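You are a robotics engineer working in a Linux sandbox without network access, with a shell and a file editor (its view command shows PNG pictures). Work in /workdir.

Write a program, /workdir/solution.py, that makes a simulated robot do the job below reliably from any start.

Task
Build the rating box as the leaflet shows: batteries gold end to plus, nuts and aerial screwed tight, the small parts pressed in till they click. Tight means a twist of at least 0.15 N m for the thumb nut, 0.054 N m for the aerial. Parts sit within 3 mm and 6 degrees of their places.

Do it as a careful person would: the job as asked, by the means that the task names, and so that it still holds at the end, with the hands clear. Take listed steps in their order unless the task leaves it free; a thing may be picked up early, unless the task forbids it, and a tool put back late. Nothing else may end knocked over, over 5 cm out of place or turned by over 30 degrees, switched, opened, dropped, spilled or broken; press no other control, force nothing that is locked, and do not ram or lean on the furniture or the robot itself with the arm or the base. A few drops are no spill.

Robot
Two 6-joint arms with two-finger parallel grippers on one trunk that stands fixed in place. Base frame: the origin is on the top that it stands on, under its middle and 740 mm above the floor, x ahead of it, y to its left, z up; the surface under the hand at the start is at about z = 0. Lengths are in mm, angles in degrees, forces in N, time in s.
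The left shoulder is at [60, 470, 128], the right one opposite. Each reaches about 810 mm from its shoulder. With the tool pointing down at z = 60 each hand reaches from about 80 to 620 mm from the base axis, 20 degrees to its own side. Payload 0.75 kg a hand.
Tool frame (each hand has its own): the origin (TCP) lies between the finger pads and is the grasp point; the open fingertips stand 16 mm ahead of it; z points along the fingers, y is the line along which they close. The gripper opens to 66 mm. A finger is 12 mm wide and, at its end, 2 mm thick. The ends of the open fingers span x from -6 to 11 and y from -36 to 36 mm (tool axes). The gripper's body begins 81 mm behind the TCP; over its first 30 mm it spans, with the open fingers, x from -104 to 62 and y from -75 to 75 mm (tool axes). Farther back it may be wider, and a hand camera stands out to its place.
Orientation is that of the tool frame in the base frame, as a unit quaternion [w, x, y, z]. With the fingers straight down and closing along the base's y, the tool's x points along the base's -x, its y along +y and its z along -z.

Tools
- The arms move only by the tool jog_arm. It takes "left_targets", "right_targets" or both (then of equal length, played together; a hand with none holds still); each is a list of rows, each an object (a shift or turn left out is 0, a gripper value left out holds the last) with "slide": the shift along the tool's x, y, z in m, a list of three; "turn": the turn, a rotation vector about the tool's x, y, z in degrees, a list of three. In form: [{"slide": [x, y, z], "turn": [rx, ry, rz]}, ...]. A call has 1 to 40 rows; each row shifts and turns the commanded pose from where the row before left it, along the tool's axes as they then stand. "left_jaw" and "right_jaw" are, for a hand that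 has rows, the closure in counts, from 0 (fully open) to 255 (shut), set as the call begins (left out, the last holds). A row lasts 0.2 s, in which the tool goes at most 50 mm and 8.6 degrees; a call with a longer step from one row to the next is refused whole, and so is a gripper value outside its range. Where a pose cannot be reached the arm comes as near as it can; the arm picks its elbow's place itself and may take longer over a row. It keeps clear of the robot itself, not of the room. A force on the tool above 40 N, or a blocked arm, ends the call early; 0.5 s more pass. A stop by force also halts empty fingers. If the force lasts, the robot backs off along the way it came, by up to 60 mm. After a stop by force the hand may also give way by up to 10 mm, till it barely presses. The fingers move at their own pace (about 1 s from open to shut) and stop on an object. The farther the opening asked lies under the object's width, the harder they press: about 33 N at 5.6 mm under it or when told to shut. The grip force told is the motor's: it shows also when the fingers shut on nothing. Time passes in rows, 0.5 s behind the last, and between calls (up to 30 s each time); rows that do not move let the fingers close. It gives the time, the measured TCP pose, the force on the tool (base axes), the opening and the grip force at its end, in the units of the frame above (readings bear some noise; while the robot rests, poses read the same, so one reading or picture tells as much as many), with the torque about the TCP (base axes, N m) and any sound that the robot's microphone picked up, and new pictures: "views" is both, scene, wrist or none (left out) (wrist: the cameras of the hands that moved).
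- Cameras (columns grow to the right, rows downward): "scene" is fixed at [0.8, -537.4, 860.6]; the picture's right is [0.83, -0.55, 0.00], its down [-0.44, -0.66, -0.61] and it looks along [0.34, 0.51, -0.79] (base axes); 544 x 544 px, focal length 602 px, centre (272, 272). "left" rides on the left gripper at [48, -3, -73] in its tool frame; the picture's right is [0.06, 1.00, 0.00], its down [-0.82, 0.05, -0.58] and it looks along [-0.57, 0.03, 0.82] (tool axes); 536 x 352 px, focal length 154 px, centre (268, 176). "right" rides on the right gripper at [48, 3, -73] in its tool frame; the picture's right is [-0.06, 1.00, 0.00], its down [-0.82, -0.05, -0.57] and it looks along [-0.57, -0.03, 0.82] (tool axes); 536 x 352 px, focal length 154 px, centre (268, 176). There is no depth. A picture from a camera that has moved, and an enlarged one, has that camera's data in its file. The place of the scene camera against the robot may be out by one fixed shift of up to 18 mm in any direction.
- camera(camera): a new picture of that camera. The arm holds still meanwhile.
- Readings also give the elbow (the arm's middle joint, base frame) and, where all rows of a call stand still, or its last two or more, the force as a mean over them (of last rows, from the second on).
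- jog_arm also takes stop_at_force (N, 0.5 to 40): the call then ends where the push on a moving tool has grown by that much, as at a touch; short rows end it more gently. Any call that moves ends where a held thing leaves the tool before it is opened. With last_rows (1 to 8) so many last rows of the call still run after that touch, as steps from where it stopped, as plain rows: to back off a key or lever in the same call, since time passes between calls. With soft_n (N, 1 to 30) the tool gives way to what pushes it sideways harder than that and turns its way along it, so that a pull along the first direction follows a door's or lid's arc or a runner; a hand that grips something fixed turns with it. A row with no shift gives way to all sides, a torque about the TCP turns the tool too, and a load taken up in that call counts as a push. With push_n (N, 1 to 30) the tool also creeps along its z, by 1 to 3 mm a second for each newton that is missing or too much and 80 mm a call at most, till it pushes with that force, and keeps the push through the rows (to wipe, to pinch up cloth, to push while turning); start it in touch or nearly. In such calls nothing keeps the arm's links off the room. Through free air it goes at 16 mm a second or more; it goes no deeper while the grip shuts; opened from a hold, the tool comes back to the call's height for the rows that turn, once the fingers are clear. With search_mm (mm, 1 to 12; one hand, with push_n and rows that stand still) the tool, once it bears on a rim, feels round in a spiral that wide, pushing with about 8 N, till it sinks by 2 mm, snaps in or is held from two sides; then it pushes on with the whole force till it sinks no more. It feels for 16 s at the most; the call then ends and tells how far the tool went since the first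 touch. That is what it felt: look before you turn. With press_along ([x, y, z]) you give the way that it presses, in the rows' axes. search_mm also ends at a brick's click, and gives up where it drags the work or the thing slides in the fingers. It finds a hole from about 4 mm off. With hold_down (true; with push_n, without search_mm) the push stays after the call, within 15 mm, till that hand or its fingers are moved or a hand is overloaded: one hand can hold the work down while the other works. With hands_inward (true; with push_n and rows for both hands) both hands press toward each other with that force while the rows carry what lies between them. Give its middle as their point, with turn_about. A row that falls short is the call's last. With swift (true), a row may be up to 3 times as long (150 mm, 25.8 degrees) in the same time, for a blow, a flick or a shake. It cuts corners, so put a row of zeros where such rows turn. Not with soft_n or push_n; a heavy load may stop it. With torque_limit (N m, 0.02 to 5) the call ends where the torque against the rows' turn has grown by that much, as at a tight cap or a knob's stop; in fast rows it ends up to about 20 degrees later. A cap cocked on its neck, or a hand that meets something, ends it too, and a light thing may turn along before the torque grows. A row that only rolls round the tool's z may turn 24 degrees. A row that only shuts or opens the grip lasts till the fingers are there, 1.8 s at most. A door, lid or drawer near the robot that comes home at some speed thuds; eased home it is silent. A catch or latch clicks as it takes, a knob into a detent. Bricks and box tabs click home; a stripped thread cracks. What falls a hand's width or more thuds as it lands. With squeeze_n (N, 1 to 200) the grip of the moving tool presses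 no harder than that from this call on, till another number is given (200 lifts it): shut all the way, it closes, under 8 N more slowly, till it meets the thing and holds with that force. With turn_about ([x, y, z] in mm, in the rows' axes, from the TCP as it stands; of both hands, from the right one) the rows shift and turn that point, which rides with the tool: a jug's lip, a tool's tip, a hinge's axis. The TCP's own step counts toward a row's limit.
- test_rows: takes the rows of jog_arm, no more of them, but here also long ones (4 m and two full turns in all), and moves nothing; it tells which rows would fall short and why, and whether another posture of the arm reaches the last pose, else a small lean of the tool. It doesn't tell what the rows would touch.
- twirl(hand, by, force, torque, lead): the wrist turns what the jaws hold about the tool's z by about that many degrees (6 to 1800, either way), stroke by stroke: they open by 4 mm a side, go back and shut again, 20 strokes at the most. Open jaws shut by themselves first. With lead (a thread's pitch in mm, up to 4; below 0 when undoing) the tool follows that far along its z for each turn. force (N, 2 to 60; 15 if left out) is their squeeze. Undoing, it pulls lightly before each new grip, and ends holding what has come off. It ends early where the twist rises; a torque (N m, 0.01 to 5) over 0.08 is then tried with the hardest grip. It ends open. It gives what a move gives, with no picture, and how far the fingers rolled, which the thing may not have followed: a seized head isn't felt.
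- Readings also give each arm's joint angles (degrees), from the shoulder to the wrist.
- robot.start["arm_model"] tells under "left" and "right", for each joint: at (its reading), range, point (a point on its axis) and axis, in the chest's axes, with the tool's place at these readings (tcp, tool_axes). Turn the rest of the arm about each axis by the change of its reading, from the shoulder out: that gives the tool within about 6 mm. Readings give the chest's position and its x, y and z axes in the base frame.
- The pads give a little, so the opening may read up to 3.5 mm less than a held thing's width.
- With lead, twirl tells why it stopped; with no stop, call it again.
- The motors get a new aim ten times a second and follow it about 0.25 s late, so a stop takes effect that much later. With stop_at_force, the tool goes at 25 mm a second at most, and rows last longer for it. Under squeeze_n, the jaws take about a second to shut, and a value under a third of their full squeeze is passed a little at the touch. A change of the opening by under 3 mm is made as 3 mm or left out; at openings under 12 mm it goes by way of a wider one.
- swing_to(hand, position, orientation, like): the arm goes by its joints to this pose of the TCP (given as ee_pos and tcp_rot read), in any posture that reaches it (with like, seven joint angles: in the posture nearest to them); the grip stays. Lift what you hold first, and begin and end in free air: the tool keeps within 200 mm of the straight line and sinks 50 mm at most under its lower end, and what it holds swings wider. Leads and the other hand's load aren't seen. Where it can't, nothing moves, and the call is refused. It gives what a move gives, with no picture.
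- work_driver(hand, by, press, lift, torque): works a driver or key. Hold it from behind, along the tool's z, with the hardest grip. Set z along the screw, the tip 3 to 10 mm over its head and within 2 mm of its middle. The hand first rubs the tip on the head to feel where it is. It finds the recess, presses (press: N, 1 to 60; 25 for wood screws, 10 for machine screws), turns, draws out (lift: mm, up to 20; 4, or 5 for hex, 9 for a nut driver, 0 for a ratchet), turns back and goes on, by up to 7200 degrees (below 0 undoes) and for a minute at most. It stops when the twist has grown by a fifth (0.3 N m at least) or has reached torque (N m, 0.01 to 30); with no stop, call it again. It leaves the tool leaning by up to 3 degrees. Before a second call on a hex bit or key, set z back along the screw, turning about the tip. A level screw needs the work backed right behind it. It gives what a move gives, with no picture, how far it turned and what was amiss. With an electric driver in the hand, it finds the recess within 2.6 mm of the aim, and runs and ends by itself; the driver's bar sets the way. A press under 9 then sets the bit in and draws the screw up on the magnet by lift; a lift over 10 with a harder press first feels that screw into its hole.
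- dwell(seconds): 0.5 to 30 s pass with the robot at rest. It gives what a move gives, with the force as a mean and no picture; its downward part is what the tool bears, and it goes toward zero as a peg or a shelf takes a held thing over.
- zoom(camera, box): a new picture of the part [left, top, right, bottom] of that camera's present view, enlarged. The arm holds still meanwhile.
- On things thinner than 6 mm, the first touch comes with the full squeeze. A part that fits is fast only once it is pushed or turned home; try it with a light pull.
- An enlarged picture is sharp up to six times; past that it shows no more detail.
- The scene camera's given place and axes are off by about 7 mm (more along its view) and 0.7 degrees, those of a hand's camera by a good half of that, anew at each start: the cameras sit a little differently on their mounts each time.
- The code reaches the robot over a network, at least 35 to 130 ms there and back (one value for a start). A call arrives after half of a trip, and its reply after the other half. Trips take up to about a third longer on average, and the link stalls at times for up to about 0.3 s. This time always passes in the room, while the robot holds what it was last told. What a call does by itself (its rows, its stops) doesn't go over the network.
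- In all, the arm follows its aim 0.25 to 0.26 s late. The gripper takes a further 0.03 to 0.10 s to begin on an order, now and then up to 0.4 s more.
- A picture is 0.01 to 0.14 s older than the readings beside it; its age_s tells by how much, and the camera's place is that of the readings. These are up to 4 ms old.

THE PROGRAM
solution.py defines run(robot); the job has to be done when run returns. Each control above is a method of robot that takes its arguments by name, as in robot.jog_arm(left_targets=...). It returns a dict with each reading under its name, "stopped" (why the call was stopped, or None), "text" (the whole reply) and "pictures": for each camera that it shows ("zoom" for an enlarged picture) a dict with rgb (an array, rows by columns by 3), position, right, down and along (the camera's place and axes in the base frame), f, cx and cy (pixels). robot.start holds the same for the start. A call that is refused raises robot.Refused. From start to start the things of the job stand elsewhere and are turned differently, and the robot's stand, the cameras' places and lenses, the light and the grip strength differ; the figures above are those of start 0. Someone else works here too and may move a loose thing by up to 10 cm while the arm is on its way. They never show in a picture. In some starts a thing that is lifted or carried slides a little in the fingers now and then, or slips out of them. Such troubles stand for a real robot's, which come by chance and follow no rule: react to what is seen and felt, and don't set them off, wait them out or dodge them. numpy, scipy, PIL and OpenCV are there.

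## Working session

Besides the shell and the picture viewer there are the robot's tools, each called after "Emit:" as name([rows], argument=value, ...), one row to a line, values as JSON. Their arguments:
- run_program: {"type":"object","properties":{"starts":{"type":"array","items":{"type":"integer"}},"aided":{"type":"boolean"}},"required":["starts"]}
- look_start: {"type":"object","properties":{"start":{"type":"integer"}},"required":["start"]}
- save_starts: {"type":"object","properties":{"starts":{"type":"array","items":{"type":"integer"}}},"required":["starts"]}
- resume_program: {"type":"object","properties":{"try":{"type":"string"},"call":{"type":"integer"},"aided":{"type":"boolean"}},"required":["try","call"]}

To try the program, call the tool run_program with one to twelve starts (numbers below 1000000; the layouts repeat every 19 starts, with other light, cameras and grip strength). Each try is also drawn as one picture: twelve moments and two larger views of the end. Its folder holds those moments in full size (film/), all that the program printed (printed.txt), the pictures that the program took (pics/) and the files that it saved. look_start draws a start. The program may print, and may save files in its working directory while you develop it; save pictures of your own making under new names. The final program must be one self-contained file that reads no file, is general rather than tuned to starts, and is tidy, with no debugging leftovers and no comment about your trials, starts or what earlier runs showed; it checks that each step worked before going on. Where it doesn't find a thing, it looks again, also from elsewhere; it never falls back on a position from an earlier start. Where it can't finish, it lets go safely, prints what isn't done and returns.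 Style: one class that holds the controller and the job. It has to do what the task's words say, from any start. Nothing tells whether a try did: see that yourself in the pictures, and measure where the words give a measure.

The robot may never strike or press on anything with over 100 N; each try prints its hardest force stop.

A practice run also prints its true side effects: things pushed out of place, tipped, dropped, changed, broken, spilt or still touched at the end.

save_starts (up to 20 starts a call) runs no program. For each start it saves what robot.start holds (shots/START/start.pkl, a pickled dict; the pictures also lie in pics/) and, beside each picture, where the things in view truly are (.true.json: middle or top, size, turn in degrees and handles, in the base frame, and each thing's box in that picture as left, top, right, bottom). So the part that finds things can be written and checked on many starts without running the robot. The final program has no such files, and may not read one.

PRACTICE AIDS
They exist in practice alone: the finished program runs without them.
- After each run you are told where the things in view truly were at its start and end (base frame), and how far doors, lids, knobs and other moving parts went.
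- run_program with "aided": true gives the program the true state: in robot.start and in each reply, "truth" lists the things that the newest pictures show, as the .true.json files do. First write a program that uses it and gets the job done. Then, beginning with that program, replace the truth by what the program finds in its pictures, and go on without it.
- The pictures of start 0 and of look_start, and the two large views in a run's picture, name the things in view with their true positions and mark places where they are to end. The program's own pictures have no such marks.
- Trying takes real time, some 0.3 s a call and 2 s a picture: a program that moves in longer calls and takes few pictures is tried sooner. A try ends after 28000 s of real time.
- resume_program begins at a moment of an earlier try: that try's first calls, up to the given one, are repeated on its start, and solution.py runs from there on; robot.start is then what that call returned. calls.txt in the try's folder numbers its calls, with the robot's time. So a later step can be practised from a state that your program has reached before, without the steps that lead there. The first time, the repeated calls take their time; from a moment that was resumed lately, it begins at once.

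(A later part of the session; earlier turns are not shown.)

Emit:
run_program(starts=[135,137,138,139,140,141,142,143,144,145,146,148])

```text
start 135: the program ran to its end; ended at 2112 s after 880 calls; force stops 0; side effects: none; picture: runs/094_start135/film.png
truly, at the start (base frame, mm): rating box chassis middle [296.0, 46.0, 33.0], turned 90.0 degrees; circuit board middle [232.0, 347.0, 22.0], turned -108.0 degrees; rating box hood middle [393.0, 8.0, 28.0], turned 89.0 degrees; battery middle [373.0, 259.0, 15.0], turned -94.0 degrees; battery middle [423.0, 255.0, 15.0], turned -94.0 degrees; radio module middle [356.0, 328.0, 8.0], turned 180.0 degrees; buzzer middle [468.0, 161.0, 8.0], turned 106.0 degrees; thumb nut middle [134.0, -181.0, 9.0], turned -107.0 degrees; thumb nut middle [283.0, -194.0, 9.0], turned -138.0 degrees; red push button middle [338.0, -233.0, 12.0], turned 147.0 degrees; orange push button middle [92.0, -297.0, 12.0], turned 159.0 degrees; yellow push button middle [410.0, -228.0, 12.0], turned 18.0 degrees; green push button middle [196.0, 2.0, 12.0], turned -51.0 degrees; blue push button middle [504.0, -268.0, 12.0], turned 147.0 degrees; volume knob middle [313.0, -349.0, 9.0], turned 124.0 degrees; lamp lens middle [226.0, -312.0, 10.0], turned 95.0 degrees
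truly, at the end (base frame, mm): rating box chassis middle [295.0, 46.0, 33.0], turned 90.0 degrees; circuit board middle [294.0, 106.0, 24.0], turned 90.0 degrees; rating box hood middle [295.0, 45.0, 37.0], turned 90.0 degrees; radio module middle [294.0, 82.0, 31.0], turned 91.0 degrees; buzzer middle [294.0, 134.0, 31.0], turned 33.0 degrees; thumb nut middle [295.0, 198.0, 62.0], turned -48.0 degrees; thumb nut middle [294.0, -106.0, 62.0], turned -154.0 degrees; red push button middle [290.0, -29.0, 54.0], turned 175.0 degrees; orange push button middle [291.0, 6.0, 54.0], turned 3.0 degrees; yellow push button middle [291.0, 41.0, 54.0], turned 61.0 degrees; green push button middle [291.0, 76.0, 54.0], turned -52.0 degrees; blue push button middle [291.0, 111.0, 54.0], turned -158.0 degrees; volume knob middle [290.0, -68.0, 62.0], turned 170.0 degrees; lamp lens middle [291.0, 143.0, 58.0], turned 173.0 degrees; aerial middle [291.0, 167.0, 91.0], turned -129.0 degrees; board rest middle [232.0, 347.0, 9.0], turned -108.0 degrees
nut: the nut is not where it was
The rating box is built.

start 137: the program ran to its end; ended at 1455 s after 638 calls; force stops 0; side effects: none; picture: runs/094_start137/film.png
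truly, at the start (base frame, mm): rating box chassis middle [241.0, -2.0, 33.0], turned -88.0 degrees; circuit board middle [174.0, 294.0, 22.0], turned -122.0 degrees; rating box hood middle [397.0, -5.0, 28.0], turned -93.0 degrees; battery middle [286.0, 302.0, 15.0], turned -114.0 degrees; battery middle [331.0, 282.0, 15.0], turned -114.0 degrees; radio module middle [117.0, -35.0, 8.0], turned -144.0 degrees; buzzer middle [423.0, 261.0, 8.0], turned -76.0 degrees; thumb nut middle [47.0, 130.0, 9.0], turned 24.0 degrees; thumb nut middle [66.0, -76.0, 9.0], turned -93.0 degrees; red push button middle [224.0, -254.0, 12.0], turned 176.0 degrees; orange push button middle [386.0, -254.0, 12.0], turned -131.0 degrees; yellow push button middle [7.0, -115.0, 12.0], turned 88.0 degrees; green push button middle [161.0, -349.0, 12.0], turned -29.0 degrees; blue push button middle [250.0, -361.0, 12.0], turned -5.0 degrees; volume knob middle [-3.0, 119.0, 9.0], turned -178.0 degrees; lamp lens middle [342.0, -34.0, 10.0], turned 6.0 degrees
truly, at the end (base frame, mm): rating box chassis middle [242.0, -3.0, 33.0], turned -87.0 degrees; circuit board middle [245.0, -62.0, 24.0], turned -87.0 degrees; rating box hood middle [242.0, -2.0, 37.0], turned -87.0 degrees; battery middle [240.0, 41.0, 21.0], turned -88.0 degrees; battery middle [237.0, 105.0, 21.0], turned -88.0 degrees; buzzer middle [246.0, -90.0, 31.0], turned -117.0 degrees; thumb nut middle [235.0, 149.0, 62.0], turned -51.0 degrees; thumb nut middle [249.0, -155.0, 62.0], turned -4.0 degrees; red push button middle [242.0, 72.0, 54.0], turned -108.0 degrees; orange push button middle [244.0, 37.0, 54.0], turned -89.0 degrees; yellow push button middle [245.0, 2.0, 54.0], turned -59.0 degrees;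 green push button middle [247.0, -33.0, 54.0], turned 32.0 degrees; blue push button middle [249.0, -68.0, 54.0], turned 39.0 degrees; volume knob middle [240.0, 111.0, 62.0], turned -11.0 degrees; lamp lens middle [250.0, -100.0, 58.0], turned -26.0 degrees; aerial middle [251.0, -124.0, 90.0], turned 132.0 degrees
The rating box is built.

start 138: the program ran to its end; ended at 1998 s after 827 calls; force stops 0; side effects: none; picture: runs/094_start138/film.png
truly, at the start (base frame, mm): rating box chassis middle [340.0, -39.0, 33.0], turned -90.0 degrees; circuit board middle [148.0, 224.0, 22.0], turned -124.0 degrees; rating box hood middle [440.0, -80.0, 28.0], turned -90.0 degrees; battery middle [349.0, 230.0, 15.0], turned -94.0 degrees; battery middle [399.0, 227.0, 15.0], turned -94.0 degrees; radio module middle [220.0, -37.0, 8.0], turned 165.0 degrees; buzzer middle [328.0, 163.0, 8.0], turned -149.0 degrees; thumb nut middle [272.0, -309.0, 9.0], turned -178.0 degrees; thumb nut middle [215.0, -150.0, 9.0], turned 7.0 degrees; red push button middle [457.0, -400.0, 12.0], turned 101.0 degrees; orange push button middle [87.0, -335.0, 12.0], turned -73.0 degrees; yellow push button middle [440.0, -312.0, 12.0], turned 131.0 degrees; green push button middle [277.0, -438.0, 12.0], turned -136.0 degrees; blue push button middle [454.0, -471.0, 12.0], turned 11.0 degrees; volume knob middle [359.0, -387.0, 9.0], turned -159.0 degrees; lamp lens middle [156.0, -61.0, 10.0], turned -112.0 degrees
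truly, at the end (base frame, mm): rating box chassis middle [339.0, -40.0, 33.0], turned -89.0 degrees; rating box hood middle [339.0, -40.0, 37.0], turned -89.0 degrees; battery middle [338.0, 68.0, 21.0], turned -89.0 degrees; battery middle [338.0, 4.0, 21.0], turned -90.0 degrees; radio module middle [340.0, -75.0, 31.0], turned -90.0 degrees; buzzer middle [340.0, -127.0, 31.0], turned -87.0 degrees; thumb nut middle [340.0, -192.0, 62.0], turned -179.0 degrees; thumb nut middle [337.0, 112.0, 62.0], turned -23.0 degrees; red push button middle [342.0, 34.0, 54.0], turned 141.0 degrees; orange push button middle [342.0, -1.0, 54.0], turned 138.0 degrees; yellow push button middle [343.0, -36.0, 54.0], turned 75.0 degrees; green push button middle [343.0, -71.0, 54.0], turned -54.0 degrees; blue push button middle [343.0, -106.0, 54.0], turned 86.0 degrees; volume knob middle [342.0, 73.0, 62.0], turned 149.0 degrees; lamp lens middle [344.0, -138.0, 58.0], turned -143.0 degrees; aerial middle [344.0, -162.0, 90.0], turned 143.0 degrees
yellow: a pose is out of reach
knob: the fingers missed the knob
The rating box is built.

start 139: the program ran to its end; ended at 1876 s after 798 calls; force stops 0; side effects: none; picture: runs/094_start139/film.png
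truly, at the start (base frame, mm): rating box chassis middle [211.0, 63.0, 33.0], turned 96.0 degrees; circuit board middle [34.0, 296.0, 22.0], turned -67.0 degrees; rating box hood middle [331.0, 32.0, 28.0], turned -93.0 degrees; battery middle [242.0, 342.0, 15.0], turned -107.0 degrees; battery middle [290.0, 327.0, 15.0], turned -107.0 degrees; radio module middle [113.0, 66.0, 8.0], turned -152.0 degrees; buzzer middle [360.0, 285.0, 8.0], turned 86.0 degrees; thumb nut middle [77.0, -72.0, 9.0], turned 113.0 degrees; thumb nut middle [84.0, -5.0, 9.0], turned -18.0 degrees; red push button middle [213.0, -243.0, 12.0], turned 68.0 degrees; orange push button middle [301.0, -370.0, 12.0], turned 64.0 degrees; yellow push button middle [290.0, -171.0, 12.0], turned -10.0 degrees; green push button middle [135.0, -305.0, 12.0], turned 79.0 degrees; blue push button middle [78.0, -289.0, 12.0], turned -47.0 degrees; volume knob middle [261.0, -294.0, 9.0], turned 140.0 degrees; lamp lens middle [372.0, -216.0, 10.0], turned -147.0 degrees
truly, at the end (base frame, mm): rating box chassis middle [210.0, 63.0, 33.0], turned 96.0 degrees; rating box hood middle [210.0, 63.0, 37.0], turned 96.0 degrees; battery middle [222.0, -45.0, 21.0], turned 96.0 degrees; buzzer middle [200.0, 151.0, 31.0], turned 174.0 degrees; thumb nut middle [226.0, -89.0, 62.0], turned -168.0 degrees; thumb nut middle [194.0, 214.0, 62.0], turned -84.0 degrees; red push button middle [214.0, -11.0, 54.0], turned 90.0 degrees; orange push button middle [210.0, 24.0, 54.0], turned -80.0 degrees; yellow push button middle [207.0, 59.0, 54.0], turned 40.0 degrees; green push button middle [203.0, 94.0, 54.0], turned -35.0 degrees; blue push button middle [199.0, 128.0, 54.0], turned 152.0 degrees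; volume knob middle [218.0, -50.0, 62.0], turned 151.0 degrees; lamp lens middle [196.0, 160.0, 58.0], turned -132.0 degrees; aerial middle [193.0, 184.0, 90.0], turned 111.0 degrees; cell cradle middle [264.0, 335.0, 5.0], turned -107.0 degrees; board rest middle [34.0, 297.0, 9.0], turned -67.0 degrees
nut: the nut slipped out of the fingers
orange: the orange slipped out of the fingers
The rating box is built.

start 140: the program ran to its end; ended at 1819 s after 760 calls; force stops 0; side effects: none; picture: runs/094_start140/film.png
truly, at the start (base frame, mm): rating box chassis middle [346.0, 82.0, 33.0], turned -96.0 degrees; circuit board middle [307.0, 442.0, 22.0], turned -93.0 degrees; rating box hood middle [479.0, 155.0, 28.0], turned 92.0 degrees; battery middle [369.0, 382.0, 15.0], turned -87.0 degrees; battery middle [419.0, 384.0, 15.0], turned -87.0 degrees; radio module middle [91.0, 264.0, 8.0], turned -21.0 degrees; buzzer middle [418.0, 486.0, 8.0], turned 154.0 degrees; thumb nut middle [164.0, 205.0, 9.0], turned -56.0 degrees; thumb nut middle [428.0, -171.0, 9.0], turned -111.0 degrees; red push button middle [295.0, -329.0, 12.0], turned 81.0 degrees; orange push button middle [488.0, -170.0, 12.0], turned 125.0 degrees; yellow push button middle [475.0, -80.0, 12.0], turned -115.0 degrees; green push button middle [332.0, -214.0, 12.0], turned -81.0 degrees; blue push button middle [239.0, 139.0, 12.0], turned -123.0 degrees; volume knob middle [242.0, -224.0, 9.0], turned -116.0 degrees; lamp lens middle [230.0, -8.0, 10.0], turned 21.0 degrees
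truly, at the end (base frame, mm): rating box chassis middle [344.0, 82.0, 33.0], turned -96.0 degrees; circuit board middle [338.0, 23.0, 24.0], turned -96.0 degrees; rating box hood middle [344.0, 82.0, 37.0], turned -96.0 degrees; battery middle [355.0, 189.0, 21.0], turned -96.0 degrees; battery middle [349.0, 125.0, 21.0], turned -96.0 degrees; buzzer middle [335.0, -5.0, 31.0], turned 58.0 degrees; thumb nut middle [360.0, 233.0, 62.0], turned -32.0 degrees; thumb nut middle [329.0, -70.0, 62.0], turned -129.0 degrees; red push button middle [355.0, 155.0, 54.0], turned 20.0 degrees; orange push button middle [352.0, 121.0, 54.0], turned -155.0 degrees; yellow push button middle [348.0, 86.0, 54.0], turned -100.0 degrees; green push button middle [345.0, 51.0, 54.0], turned -13.0 degrees; blue push button middle [341.0, 16.0, 54.0], turned -144.0 degrees; volume knob middle [359.0, 194.0, 62.0], turned -78.0 degrees; lamp lens middle [338.0, -16.0, 58.0], turned 79.0 degrees; aerial middle [335.0, -40.0, 90.0], turned 169.0 degrees
buzzer: the fingers missed the buzzer
The rating box is built.

start 141: the program ran to its end; ended at 1665 s after 691 calls; force stops 0; side effects: none; picture: runs/094_start141/film.png
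truly, at the start (base frame, mm): rating box chassis middle [327.0, -10.0, 33.0], turned -89.0 degrees; circuit board middle [170.0, 259.0, 22.0], turned -69.0 degrees; rating box hood middle [447.0, -172.0, 28.0], turned -77.0 degrees; battery middle [356.0, 240.0, 15.0], turned -89.0 degrees; battery middle [406.0, 241.0, 15.0], turned -89.0 degrees; radio module middle [175.0, -135.0, 8.0], turned -90.0 degrees; buzzer middle [283.0, 233.0, 8.0], turned 122.0 degrees; thumb nut middle [146.0, 53.0, 9.0], turned -60.0 degrees; thumb nut middle [477.0, 122.0, 9.0], turned -56.0 degrees; red push button middle [129.0, -174.0, 12.0], turned 89.0 degrees; orange push button middle [274.0, -366.0, 12.0], turned 65.0 degrees; yellow push button middle [92.0, -341.0, 12.0], turned 15.0 degrees; green push button middle [44.0, -280.0, 12.0], turned 150.0 degrees; blue push button middle [202.0, -49.0, 12.0], turned -36.0 degrees; volume knob middle [428.0, 115.0, 9.0], turned 54.0 degrees; lamp lens middle [86.0, -140.0, 10.0], turned 64.0 degrees
truly, at the end (base frame, mm): rating box chassis middle [326.0, -11.0, 33.0], turned -89.0 degrees; rating box hood middle [326.0, -10.0, 37.0], turned -89.0 degrees; battery middle [324.0, 97.0, 21.0], turned -89.0 degrees; battery middle [325.0, 33.0, 21.0], turned -89.0 degrees; buzzer middle [328.0, -98.0, 31.0], turned 52.0 degrees; thumb nut middle [330.0, -163.0, 62.0], turned -103.0 degrees; thumb nut middle [323.0, 141.0, 62.0], turned 28.0 degrees; red push button middle [328.0, 64.0, 54.0], turned 21.0 degrees; orange push button middle [329.0, 29.0, 54.0], turned 20.0 degrees; yellow push button middle [330.0, -6.0, 54.0], turned -130.0 degrees; green push button middle [331.0, -41.0, 54.0], turned -18.0 degrees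; blue push button middle [332.0, -76.0, 54.0], turned -40.0 degrees; volume knob middle [327.0, 103.0, 62.0], turned 33.0 degrees; lamp lens middle [333.0, -108.0, 58.0], turned -169.0 degrees; aerial middle [333.0, -132.0, 91.0], turned 158.0 degrees; aerial holder middle [250.0, -273.0, 6.0], turned -112.0 degrees
The rating box is built.

start 142: the program ran to its end; ended at 1502 s after 666 calls; force stops 0; side effects: none; picture: runs/094_start142/film.png
truly, at the start (base frame, mm): rating box chassis middle [315.0, -30.0, 33.0], turned -90.0 degrees; circuit board middle [248.0, 297.0, 22.0], turned -91.0 degrees; rating box hood middle [422.0, 10.0, 28.0], turned -81.0 degrees; battery middle [318.0, 273.0, 15.0], turned -107.0 degrees; battery middle [366.0, 258.0, 15.0], turned -107.0 degrees; radio module middle [452.0, 258.0, 8.0], turned -52.0 degrees; buzzer middle [157.0, -21.0, 8.0], turned 96.0 degrees; thumb nut middle [287.0, -236.0, 9.0], turned 155.0 degrees; thumb nut middle [242.0, -33.0, 9.0], turned 56.0 degrees; red push button middle [144.0, -131.0, 12.0], turned 128.0 degrees; orange push button middle [436.0, -230.0, 12.0], turned -8.0 degrees; yellow push button middle [294.0, -285.0, 12.0], turned 68.0 degrees; green push button middle [98.0, -254.0, 12.0], turned -55.0 degrees; blue push button middle [469.0, -368.0, 12.0], turned -57.0 degrees; volume knob middle [356.0, -443.0, 9.0], turned 169.0 degrees; lamp lens middle [218.0, -84.0, 10.0], turned -2.0 degrees
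truly, at the end (base frame, mm): rating box chassis middle [314.0, -30.0, 33.0], turned -90.0 degrees; circuit board middle [314.0, -90.0, 24.0], turned -90.0 degrees; rating box hood middle [315.0, -30.0, 37.0], turned -90.0 degrees; battery middle [315.0, 14.0, 21.0], turned -90.0 degrees; battery middle [315.0, 78.0, 21.0], turned -91.0 degrees; thumb nut middle [314.0, -182.0, 62.0], turned 115.0 degrees; thumb nut middle [315.0, 122.0, 62.0], turned 154.0 degrees; red push button middle [319.0, 44.0, 54.0], turned 127.0 degrees; orange push button middle [319.0, 9.0, 54.0], turned 38.0 degrees; yellow push button middle [319.0, -26.0, 54.0], turned 110.0 degrees; green push button middle [319.0, -61.0, 54.0], turned -12.0 degrees; blue push button middle [318.0, -96.0, 54.0], turned 1.0 degrees; volume knob middle [319.0, 83.0, 62.0], turned -63.0 degrees; lamp lens middle [318.0, -128.0, 58.0], turned -43.0 degrees; aerial middle [318.0, -152.0, 90.0], turned 127.0 degrees; board rest middle [248.0, 297.0, 9.0], turned -91.0 degrees
buzzer: the buzzer is not where it was
The rating box is built.

start 143: the program ran to its end; ended at 1679 s after 724 calls; force stops 0; side effects: none; picture: runs/094_start143/film.png
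truly, at the start (base frame, mm): rating box chassis middle [360.0, -35.0, 33.0], turned -95.0 degrees; circuit board middle [228.0, 239.0, 22.0], turned -108.0 degrees; rating box hood middle [511.0, -85.0, 28.0], turned -89.0 degrees; battery middle [389.0, 202.0, 15.0], turned -59.0 degrees; battery middle [432.0, 228.0, 15.0], turned -59.0 degrees; radio module middle [525.0, 114.0, 8.0], turned -43.0 degrees; buzzer middle [235.0, -88.0, 8.0], turned 102.0 degrees; thumb nut middle [191.0, -180.0, 9.0], turned 117.0 degrees; thumb nut middle [263.0, -149.0, 9.0], turned -154.0 degrees; red push button middle [122.0, -274.0, 12.0], turned -114.0 degrees; orange push button middle [321.0, -445.0, 12.0], turned -177.0 degrees; yellow push button middle [498.0, -367.0, 12.0], turned 129.0 degrees; green push button middle [275.0, -391.0, 12.0], turned 45.0 degrees; blue push button middle [555.0, -402.0, 12.0], turned -106.0 degrees; volume knob middle [253.0, -340.0, 9.0], turned -153.0 degrees; lamp lens middle [381.0, -384.0, 10.0], turned -159.0 degrees
truly, at the end (base frame, mm): rating box chassis middle [355.0, -40.0, 33.0], turned -95.0 degrees; rating box hood middle [356.0, -40.0, 37.0], turned -95.0 degrees; battery middle [364.0, 68.0, 21.0], turned -95.0 degrees; battery middle [359.0, 4.0, 22.0], turned -94.0 degrees; radio module middle [353.0, -76.0, 31.0], turned -95.0 degrees; thumb nut middle [343.0, -191.0, 62.0], turned 111.0 degrees; thumb nut middle [368.0, 112.0, 62.0], turned -85.0 degrees; red push button middle [366.0, 33.0, 54.0], turned -28.0 degrees; orange push button middle [363.0, -1.0, 54.0], turned 177.0 degrees; yellow push button middle [360.0, -36.0, 54.0], turned -175.0 degrees; green push button middle [357.0, -71.0, 54.0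], turned 128.0 degrees; blue push button middle [354.0, -106.0, 54.0], turned -50.0 degrees; volume knob middle [369.0, 72.0, 62.0], turned 143.0 degrees; lamp lens middle [352.0, -138.0, 58.0], turned 156.0 degrees; aerial middle [350.0, -162.0, 91.0], turned 168.0 degrees; board rest middle [228.0, 239.0, 9.0], turned -108.0 degrees
nut: the nut is not where it was
The rating box is built.

start 144: the program ran to its end; ended at 9 s after 3 calls; force stops 0; side effects: none; picture: runs/094_start144/film.png
truly, at the start (base frame, mm): rating box chassis middle [311.0, -77.0, 33.0], turned -92.0 degrees; circuit board middle [135.0, 97.0, 22.0], turned -105.0 degrees; rating box hood middle [440.0, -80.0, 28.0], turned -90.0 degrees; battery middle [350.0, 158.0, 15.0], turned -100.0 degrees; battery middle [399.0, 149.0, 15.0], turned -100.0 degrees; radio module middle [196.0, -64.0, 8.0], turned -127.0 degrees; buzzer middle [192.0, 256.0, 8.0], turned 149.0 degrees; thumb nut middle [385.0, 39.0, 9.0], turned -64.0 degrees; thumb nut middle [311.0, -388.0, 9.0], turned 63.0 degrees; red push button middle [346.0, -316.0, 12.0], turned -64.0 degrees; orange push button middle [571.0, -345.0, 12.0], turned -116.0 degrees; yellow push button middle [424.0, -387.0, 12.0], turned -123.0 degrees; green push button middle [269.0, -498.0, 12.0], turned 176.0 degrees; blue push button middle [212.0, -184.0, 12.0], turned 95.0 degrees; volume knob middle [217.0, -446.0, 9.0], turned -30.0 degrees; aerial middle [259.0, -361.0, 42.0], turned -153.0 degrees
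truly, at the end (base frame, mm): rating box chassis middle [311.0, -77.0, 33.0], turned -92.0 degrees; circuit board middle [135.0, 97.0, 22.0], turned -105.0 degrees; rating box hood middle [440.0, -80.0, 28.0], turned -90.0 degrees; battery middle [350.0, 158.0, 15.0], turned -100.0 degrees; battery middle [399.0, 149.0, 15.0], turned -100.0 degrees; radio module middle [196.0, -64.0, 8.0], turned -127.0 degrees; buzzer middle [192.0, 256.0, 8.0], turned 149.0 degrees; thumb nut middle [385.0, 39.0, 9.0], turned -64.0 degrees; thumb nut middle [311.0, -388.0, 9.0], turned 63.0 degrees; red push button middle [346.0, -316.0, 12.0], turned -64.0 degrees; orange push button middle [571.0, -345.0, 12.0], turned -116.0 degrees; yellow push button middle [424.0, -387.0, 12.0], turned -123.0 degrees; green push button middle [269.0, -498.0, 12.0], turned 176.0 degrees; blue push button middle [212.0, -184.0, 12.0], turned 95.0 degrees; volume knob middle [217.0, -446.0, 9.0], turned -30.0 degrees; lamp lens middle [119.0, -230.0, 10.0], turned 79.0 degrees
Giving up: the left arm was stopped: stopped in row 13 (left hand): the arm was blocked; the commanded pose is now the measured one
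Not fitted: hood, board, battery, battery, radio, buzzer, nut, nut, red, orange, yellow, green, blue, knob, lens, aerial.

start 145: the program ran to its end; ended at 1523 s after 692 calls; force stops 0; side effects: none; picture: runs/094_start145/film.png
truly, at the start (base frame, mm): rating box chassis middle [354.0, 19.0, 33.0], turned -94.0 degrees; circuit board middle [182.0, 265.0, 22.0], turned -107.0 degrees; rating box hood middle [459.0, 56.0, 28.0], turned -89.0 degrees; battery middle [372.0, 340.0, 15.0], turned -104.0 degrees; battery middle [421.0, 328.0, 15.0], turned -104.0 degrees; radio module middle [323.0, 267.0, 8.0], turned 176.0 degrees; buzzer middle [208.0, 403.0, 8.0], turned -110.0 degrees; thumb nut middle [170.0, 57.0, 9.0], turned 75.0 degrees; thumb nut middle [243.0, 43.0, 9.0], turned -140.0 degrees; red push button middle [197.0, -128.0, 12.0], turned -40.0 degrees; orange push button middle [534.0, -307.0, 12.0], turned -98.0 degrees; yellow push button middle [452.0, -302.0, 12.0], turned -165.0 degrees; green push button middle [428.0, -200.0, 12.0], turned 46.0 degrees; blue push button middle [310.0, -309.0, 12.0], turned -169.0 degrees; volume knob middle [237.0, -338.0, 9.0], turned 46.0 degrees; lamp lens middle [246.0, -2.0, 10.0], turned 5.0 degrees
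truly, at the end (base frame, mm): rating box chassis middle [352.0, 17.0, 33.0], turned -94.0 degrees; circuit board middle [348.0, -43.0, 24.0], turned -94.0 degrees; rating box hood middle [352.0, 17.0, 37.0], turned -94.0 degrees; battery middle [356.0, 61.0, 21.0], turned -94.0 degrees; battery middle [361.0, 125.0, 21.0], turned -94.0 degrees; radio module middle [350.0, -19.0, 31.0], turned 85.0 degrees; buzzer middle [346.0, -71.0, 31.0], turned 5.0 degrees; thumb nut middle [341.0, -135.0, 62.0], turned 24.0 degrees; thumb nut middle [364.0, 169.0, 62.0], turned -139.0 degrees; red push button middle [362.0, 91.0, 54.0], turned -45.0 degrees; orange push button middle [359.0, 56.0, 54.0], turned -56.0 degrees; yellow push button middle [357.0, 21.0, 54.0], turned -125.0 degrees; green push button middle [354.0, -14.0, 54.0], turned 74.0 degrees; blue push button middle [351.0, -49.0, 54.0], turned -134.0 degrees; volume knob middle [365.0, 130.0, 62.0], turned -35.0 degrees; lamp lens middle [349.0, -81.0, 58.0], turned 141.0 degrees
The rating box is built.

start 146: the program ran to its end; ended at 1788 s after 722 calls; force stops 0; side effects: none; picture: runs/094_start146/film.png
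truly, at the start (base frame, mm): rating box chassis middle [273.0, 67.0, 33.0], turned -91.0 degrees; circuit board middle [192.0, 282.0, 22.0], turned -94.0 degrees; rating box hood middle [414.0, -116.0, 28.0], turned 98.0 degrees; battery middle [364.0, 313.0, 15.0], turned -84.0 degrees; battery middle [414.0, 317.0, 15.0], turned -84.0 degrees; radio module middle [132.0, -113.0, 8.0], turned 94.0 degrees; buzzer middle [199.0, -122.0, 8.0], turned 164.0 degrees; thumb nut middle [171.0, 46.0, 9.0], turned 106.0 degrees; thumb nut middle [99.0, -180.0, 9.0], turned -36.0 degrees; red push button middle [191.0, -16.0, 12.0], turned -104.0 degrees; orange push button middle [289.0, -273.0, 12.0], turned -14.0 degrees; yellow push button middle [299.0, -215.0, 12.0], turned 173.0 degrees; green push button middle [427.0, 94.0, 12.0], turned 147.0 degrees; blue push button middle [216.0, -298.0, 12.0], turned 29.0 degrees; volume knob middle [203.0, 150.0, 9.0], turned -162.0 degrees; lamp lens middle [351.0, -50.0, 10.0], turned 2.0 degrees
truly, at the end (base frame, mm): rating box chassis middle [272.0, 68.0, 33.0], turned -91.0 degrees; circuit board middle [271.0, 7.0, 24.0], turned -91.0 degrees; rating box hood middle [273.0, 68.0, 37.0], turned -91.0 degrees; battery middle [274.0, 176.0, 21.0], turned -92.0 degrees; battery middle [273.0, 112.0, 21.0], turned -91.0 degrees; thumb nut middle [275.0, 220.0, 62.0], turned 130.0 degrees; thumb nut middle [269.0, -84.0, 62.0], turned -98.0 degrees; red push button middle [278.0, 142.0, 54.0], turned -167.0 degrees; orange push button middle [277.0, 107.0, 54.0], turned -46.0 degrees; yellow push button middle [277.0, 72.0, 54.0], turned -160.0 degrees; green push button middle [276.0, 37.0, 54.0], turned 161.0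 degrees; blue push button middle [276.0, 2.0, 54.0], turned 58.0 degrees; volume knob middle [279.0, 181.0, 62.0], turned -28.0 degrees; lamp lens middle [275.0, -30.0, 58.0], turned 176.0 degrees; aerial middle [274.0, -54.0, 90.0], turned -156.0 degrees; board rest middle [192.0, 282.0, 9.0], turned -94.0 degrees
hood: the hood slipped out of the fingers
lens: the lens is not where it was
The rating box is built.

start 148: the program ran to its end; ended at 2234 s after 900 calls; force stops 0; side effects: none; picture: runs/094_start148/film.png
truly, at the start (base frame, mm): rating box chassis middle [340.0, -32.0, 33.0], turned 92.0 degrees; circuit board middle [247.0, 323.0, 22.0], turned -69.0 degrees; rating box hood middle [440.0, 70.0, 28.0], turned -90.0 degrees; battery middle [326.0, 287.0, 15.0], turned -95.0 degrees; battery middle [375.0, 283.0, 15.0], turned -95.0 degrees; radio module middle [474.0, 340.0, 8.0], turned 121.0 degrees; buzzer middle [497.0, 38.0, 8.0], turned -8.0 degrees; thumb nut middle [90.0, -51.0, 9.0], turned 145.0 degrees; thumb nut middle [139.0, 268.0, 9.0], turned -11.0 degrees; red push button middle [504.0, -170.0, 12.0], turned -60.0 degrees; orange push button middle [259.0, -126.0, 12.0], turned -83.0 degrees; yellow push button middle [149.0, -157.0, 12.0], turned 68.0 degrees; green push button middle [394.0, -284.0, 12.0], turned -178.0 degrees; blue push button middle [206.0, 15.0, 12.0], turned 53.0 degrees; lamp lens middle [217.0, 113.0, 10.0], turned 177.0 degrees; aerial middle [235.0, -251.0, 42.0], turned 157.0 degrees
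truly, at the end (base frame, mm): rating box chassis middle [342.0, -32.0, 33.0], turned 92.0 degrees; circuit board middle [339.0, 29.0, 24.0], turned 92.0 degrees; rating box hood middle [342.0, -31.0, 37.0], turned 92.0 degrees; battery middle [343.0, -76.0, 22.0], turned 93.0 degrees; battery middle [346.0, -140.0, 22.0], turned 92.0 degrees; buzzer middle [338.0, 57.0, 31.0], turned -71.0 degrees; thumb nut middle [348.0, -184.0, 62.0], turned -162.0 degrees; thumb nut middle [336.0, 120.0, 62.0], turned -31.0 degrees; red push button middle [341.0, -105.0, 54.0], turned 2.0 degrees; orange push button middle [340.0, -70.0, 54.0], turned -17.0 degrees; yellow push button middle [338.0, -35.0, 54.0], turned -135.0 degrees; green push button middle [337.0, 0.0, 54.0], turned -116.0 degrees; blue push button middle [336.0, 34.0, 54.0], turned 54.0 degrees; volume knob middle [342.0, -144.0, 62.0], turned -131.0 degrees; lamp lens middle [334.0, 66.0, 58.0], turned -95.0 degrees; aerial middle [334.0, 90.0, 90.0], turned -166.0 degrees
hood: the hood would not go in
yellow: the yellow would not go in
The rating box is built.
```

```bash
cd /workdir; cat runs/094_start144/calls.txt; cat runs/094_start144/printed.txt; ls runs/094_start144 runs/094_start144/pics runs/094_start144/film; cat src/i_job.py; cat src/e_motion.py
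```

```text
1 3.8 s jog_arm
2 7.0 s jog_arm
3 8.6 s jog_arm
Giving up: the left arm was stopped: stopped in row 13 (left hand): the arm was blocked; the commanded pose is now the measured one
Not fitted: hood, board, battery, battery, radio, buzzer, nut, nut, red, orange, yellow, green, blue, knob, lens, aerial.
runs/094_start144:
calls.txt
film
film.png
pics
printed.txt
solution.py

runs/094_start144/film:
00_0s.png
01_0s.png
02_0s.png
03_7s.png
04_7s.png
05_7s.png
06_7s.png
07_7s.png
08_7s.png
09_9s.png
10_9s.png
11_9s.png

runs/094_start144/pics:
000_left.json
000_left.png
000_right.json
000_right.png
000_scene.json
000_scene.png

    # ------------------------------------------------------------ the job

    def advance(self, thing, base, seat):
        """Makes the next move that brings a thing nearer to its seat."""
        if self.box_adrift:
            self.find(self.chassis)
        if thing.pose is None:
            self.find(thing)
        move = self.plan(thing, self.where(base) @ seat)
        hand = move.hand
        target = inverse(self.where(base)) @ move.goal if move.final else None
        if not self.holder(thing):
            miss, lean = self.offset(thing, base, seat)
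            there = norm(miss[:2]) < 7 and lean < 10 if thing.kind in THREADS else thing is self.hood and norm(miss) < 3 and lean < 3
            if move.final and (there or thing.parent is base):
                self.come_back(hand, thing, base, target, move.grip)
                return
            on_chassis = (np.abs(inverse(self.where(self.chassis)) @ self.where(thing))[:2, 3] < (200, 60)).all()
            self.rehearsal = None
            if move.final and thing.kind in ("board", "hood") and not on_chassis:
                if thing is self.hood:
                    self.look_over(self.board)
                self.rehearse(thing, move)
            self.pick(thing, move)
            if on_chassis and thing is self.hood:
                self.put_aside(thing)
                return
        if move.goal is None:
            self.hand_over(hand, thing)
        elif not move.final:
            self.set_down(hand, thing, move.goal)
            del thing.attempts[-1:]
        elif not self.insert(hand, thing, base, target):
            self.put_aside(thing)
            self.lose(thing)
            raise RuntimeError(f"the {thing.kind} would not go in")
        elif thing.kind in THREADS:
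            self.screw(hand, thing, base, target, ENTRIES[thing.kind][1])
        else:
            self.let_go(hand, thing, base, target, (0.4, 0.4, 1, 0.3, 0.3, 0.1) if thing is self.hood else JUST_SET)
            self.secure(hand, thing, base, target)

    def back_off(self, hand):
        """Lifts a hand clear of whatever it may be touching."""
        self.anchor(hand)
        if self.where(hand)[2, 3] < 130:
            self.send(hand, self.aims_along(hand, self.line_to(hand, shifted(self.where(hand), z=40))), pace=15)
            self.anchor(hand)

    def install(self, kind, base, seat):
        """Does one step of the leaflet, starting over from the present state after each setback."""
        spare = [thing for thing in self.things if thing.kind == kind and not thing.fitted]
        goal = (self.where(base) @ seat)[:3, 3]
        thing = min(spare, key=lambda each: math.inf if each.pose is None else norm(self.where(each)[:3, 3] - goal))
        self.begun.append((thing, base, seat))
        troubled = []
        for _ in range(14):
            try:
                while troubled:
                    self.back_off(troubled.pop())
                self.advance(*next(step for step in self.begun if not step[0].fitted))
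            except (RuntimeError, self.robot.Refused) as setback:
                print(f"{kind}: {setback}")
                troubled = list(SIDE)
            if thing.fitted:
                return
        raise RuntimeError(f"the {kind} could not be fitted")

    def leave(self, hand):
        """Puts down what the hand holds, on free table or else right below it, and takes the hand out of the way."""
        thing = self.arms[hand].load
        try:
            self.back_off(hand)
            if thing is not None:
                self.put_aside(thing)
        except (RuntimeError, self.robot.Refused):
            if self.arms[hand].load is not None:
                self.anchor(hand)
                for _ in range(4):
                    self.press(hand, 4, 25)
                self.let_go(hand, thing, None, self.where(thing), (3, 3, 3, 5, 5, 5))
        self.park(hand)

    def run(self):
        try:
            for hand in SIDE:
                self.calibrate(hand)
            self.survey()
            for kind, base, seat in STEPS:
                self.install(kind, getattr(self, base), seat)
        except (RuntimeError, self.robot.Refused) as failure:
            print(f"Giving up: {failure}")
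        for hand in SIDE:
            try:
                self.leave(hand)
            except (RuntimeError, self.robot.Refused) as failure:
                print(f"The {hand} hand is not parked: {failure}")
        missing = [thing.kind for thing in self.things[1:] if not thing.fitted]
        print(f"Not fitted: {', '.join(missing)}." if missing else "The rating box is built.")


def run(robot):
    RatingBox(robot).run()

    # ------------------------------------------------------------ moving

    def take_in(self, reply):
        """Keeps a reply's readings and what was heard, and notices when a held thing is gone."""
        for hand, arm in self.arms.items():
            arm.q, arm.opening = read_joints(hand, reply), reply[hand + "_opening"]
            arm.force, arm.torque = np.array(reply[hand + "_wrist_force"]), np.array(reply[hand + "_wrist_torque"])
        heard = str(reply.get("heard"))
        self.clicked = (self.clicked or "snap" in heard) and "pop" not in heard
        for hand, arm in self.arms.items():
            thing = arm.load
            if thing is not None and (arm.opening < 3 or f"({hand} hand): the held thing left" in str(reply["stopped"])):
                self.lose(thing, fell=True)
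                raise RuntimeError(f"the {thing.kind} slipped out of the fingers")
        return reply

    def joints_for(self, hand, tool, near=None):
        """The readings at which the tool truly has this pose."""
        q = joints_at(hand, shifted(tool, *-self.arms[hand].errors[18:]), near)
        if q is None:
            raise RuntimeError("a pose is out of reach")
        return q - self.bend(hand, q)

    def anchor(self, hand, trust=1.0):
        """Reckons from the readings what the arm is being told, when it touches nothing."""
        self.arms[hand].aim = self.arms[hand].aim + trust * (self.bearing(hand) - self.arms[hand].aim)

    def aims_along(self, hand, path):
        """What to tell the joints so that, despite weight and friction, they pass these readings."""
        arm = self.arms[hand]
        aims = []
        for before, q in zip([arm.q] + path, path):
            arm.lead = np.clip(arm.lead + (q - before) / 0.25, -1, 1)
            aims.append(q - SAG * weight_torques(hand, q) + FRICTION * arm.lead)
        return aims

    def send(self, hand, aims, pace=45.0, rest=1, opening=None, **options):
        """Commands an arm through these aims, at so many mm a row."""
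        arm = self.arms[hand]
        rows = []
        for aim in aims:
            rows += rows_between(hand, arm.aim, aim, pace)
            arm.aim = aim
        rows += [{}] * rest
        if opening is not None:
            options[hand + "_jaw"] = jaw_counts(opening)
        for first in range(0, len(rows), 40):
            reply = self.take_in(self.robot.jog_arm(**{hand + "_targets": rows[first:first + 40]}, **options))
            if reply["stopped"]:
                break
        return reply

    def drift(self, hand, aims, trust=1.0, **options):
        """Commands an arm through these aims in free air."""
        reply = self.send(hand, aims, **options)
        self.anchor(hand, trust)
        if reply["stopped"]:
            raise RuntimeError(f"the {hand} arm was stopped: {reply['stopped']}")

    def glide(self, hand, path, **options):
        """Moves through free air along these readings."""
        self.drift(hand, self.aims_along(hand, path), **options)

    def line_to(self, hand, tool):
        """Readings along a straight way to a pose."""
        start = self.where(hand)
        change = np.concatenate([tool[:3, 3] - start[:3, 3], turn_of(tool[:3, :3] @ start[:3, :3].T)])
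        count = 1 + int(norm(change[:3]) / 25 + norm(change[3:]) / 8)
        return [self.joints_for(hand, displaced(start, change * (step + 1) / count), self.arms[hand].q) for step in range(count)]

    def rise(self, hand, by, **options):
        """Goes straight up by so much, or as far as the arm reaches."""
        while by > 15 and joints_at(hand, shifted(self.where(hand), z=by + 10)) is None:
            by -= 5
        goal = shifted(self.where(hand), z=by)
        for _ in range(3):
            self.glide(hand, self.line_to(hand, goal), **options)
            if (goal - self.where(hand))[2, 3] < 4 + by / 8:
                return

    def set_jaws(self, hand, opening, **options):
        return self.send(hand, [], opening=opening, **options)

    def settle(self, hand, tool, within=0.9, reach=10.0, **options):
        """Comes down onto a pose from above, again and again till it is there. A turn counts as it does at this reach."""
        arm = self.arms[hand]
        for attempt in range(14):
            goal, above = (self.joints_for(hand, shifted(tool, z=lift), arm.q) for lift in (0, 10))
            arm.lead = np.clip((goal - above) / 0.25, -1, 1)
            top, end = (q - SAG * weight_torques(hand, q) for q in (above, goal))
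            shake = [top - FRICTION * (arm.lead - swing * (1 - np.abs(arm.lead))) for swing in (2.2, 2.2, -1.6, -1.6, 1.05, 1.05)]
            self.drift(hand, shake + [end + FRICTION * arm.lead], trust=0.7 if attempt else 1.0, pace=8, **options)
            now = self.where(hand)
            miss = np.append((now - tool)[:3, 3] * (1, 1, 0.3), math.radians(turn_of(now @ inverse(tool))[2]) * reach)
            if norm(miss) < within * (1 + attempt / 12):
                return
            if arm.force[2] > 20:
                raise RuntimeError(f"the {hand} hand has come down on something")
        if norm(miss) > 8:
            raise RuntimeError(f"the {hand} hand does not get to its place")

    def bearing(self, hand, force=(0, 0, 0), torque=(0, 0, 0)):
        """What the joints have to be told for the tool to bear this load where it stands."""
        arm = self.arms[hand]
        effects = joint_effects(hand, arm.q)
        loads = np.degrees(effects[:3]).T @ force / 1000 + effects[3:].T @ torque
        return arm.q - SAG * weight_torques(hand, arm.q) + FRICTION * arm.lead - GIVE * loads

    def press(self, hand, force, rows=8, **options):
        """Pushes down with this force. Before a firm push the joints are told how far they will give, so that it bears straight."""
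        arm = self.arms[hand]
        aims = [self.bearing(hand, (0, 0, force))] if force >= 10 else []
        down = -tool_at(hand, (aims + [arm.aim])[0])[2, :3]
        reply = self.send(hand, aims, pace=3, rest=rows, push_n=force, press_along=down.tolist(), **options)
        if reply["stopped"] or "search_mm" in options:
            arm.aim = self.bearing(hand, arm.force, arm.torque)
        else:
            told, felt = (tool_at(hand, q) for q in (arm.aim, self.bearing(hand, (0, 0, max(arm.force[2], 0)))))
            arm.aim = joints_at(hand, shifted(told, z=(felt - told)[2, 3]), arm.aim)
        return reply

    def relax(self, hand, keep=0.0):
        """Aims the arm at where it stands, so that it presses down with only this force and stays there when friction stops holding it."""
        arm = self.arms[hand]
        arm.lead = np.zeros(6)
        for _ in range(3):
            self.send(hand, [self.bearing(hand, (0, 0, keep))], pace=10, rest=2)
            if norm(arm.force - (0, 0, keep)) < 4 + keep / 2:
                return
            arm.aim = self.bearing(hand, arm.force, arm.torque)

    def roll(self, hand, by, step, opening, **options):
        """Sets the fingers, and then rolls the wrist by so many degrees a row. Gives whether it was stopped."""
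        arm = self.arms[hand]
        count = math.ceil(abs(by) / step)
        rows = [{}] * 2 + [{"turn": [0, 0, by / count]} for _ in range(count)]
        reply = self.take_in(self.robot.jog_arm(**{hand + "_targets": rows, hand + "_jaw": jaw_counts(opening)}, **options))
        arm.aim = arm.q if reply["stopped"] else arm.aim - (0, 0, 0, 0, 0, SIDE[hand] * by)
        return bool(reply["stopped"])

    def room(self, but=()):
        """Height maps of all that stands on the table, widened by each of GAPS."""
        standing = [thing for thing in self.known() if not self.holder(self.root(thing)) and all(thing is not each for each in but)]
        heights = height_map(self.fixtures + [(thing.shape, self.where(thing)) for thing in standing])
        heights[cells_of(np.array([self.wall, 0]))[0]:] = 900
        return [widened(heights, gap) for gap in GAPS]

    def body(self, opening, load=None, grip=None):
        """Points on a hand and what it holds, in the tool's frame, and the headroom that each needs."""
        points = gripper_points(opening)
        margins = 0.1 * (FINGERTIP - points[:, 2])
        if load is not None:
            points = np.vstack([points, carry(grip, bulk_of(load.shape))])
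        return points, np.concatenate([margins, np.zeros(len(points) - len(margins))])

    def travel(self, hand, tool, **options):
        """Goes to a pose in free air, over whatever stands in between; gently if no way is surely free."""
        arm = self.arms[hand]
        goal = self.joints_for(hand, tool)
        room = self.room()
        points, margins = self.body(arm.opening, arm.load, arm.load and arm.load.pose)

        def gap(one, two, headroom):
            steps = np.linspace(one, two, 3 + int(np.abs(two - one).max() / 1.5))
            clouds = np.array([carry(shifted(tool_at(hand, q + self.bend(hand, q)), *arm.errors[18:]), points) for q in steps])
            return clearance(room, clouds, margins + headroom).min()

        ways = []
        for back, fold in ((0, 0), (4, 0), (8, 0), (14, 3), (20, 8), (28, 20), (36, 36)):
            ends = [np.clip(q + (0, -back, fold, 0, back - fold, 0), JOINT_LOW, JOINT_HIGH) for q in (arm.q, goal)]
            merit = min(gap(*ends, 22), 14 + 5 * min(gap(arm.q, ends[0], 0), gap(ends[1], goal, 0), 2))
            ways.append((merit - 0.05 * back, ends + [goal] if back else [goal]))
            if merit == GAPS[-1]:
                break
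        merit, way = max(ways, key=lambda option: option[0])
        if merit < 0:
            options["stop_at_force"] = 20
        self.glide(hand, way, **options)

    def park(self, hand):
        side = SIDE[hand]
        goal = pointing_down(230, side * 430, 250)
        if norm((self.where(hand) - goal)[:3, 3]) > 40:
            self.travel(hand, goal)
```

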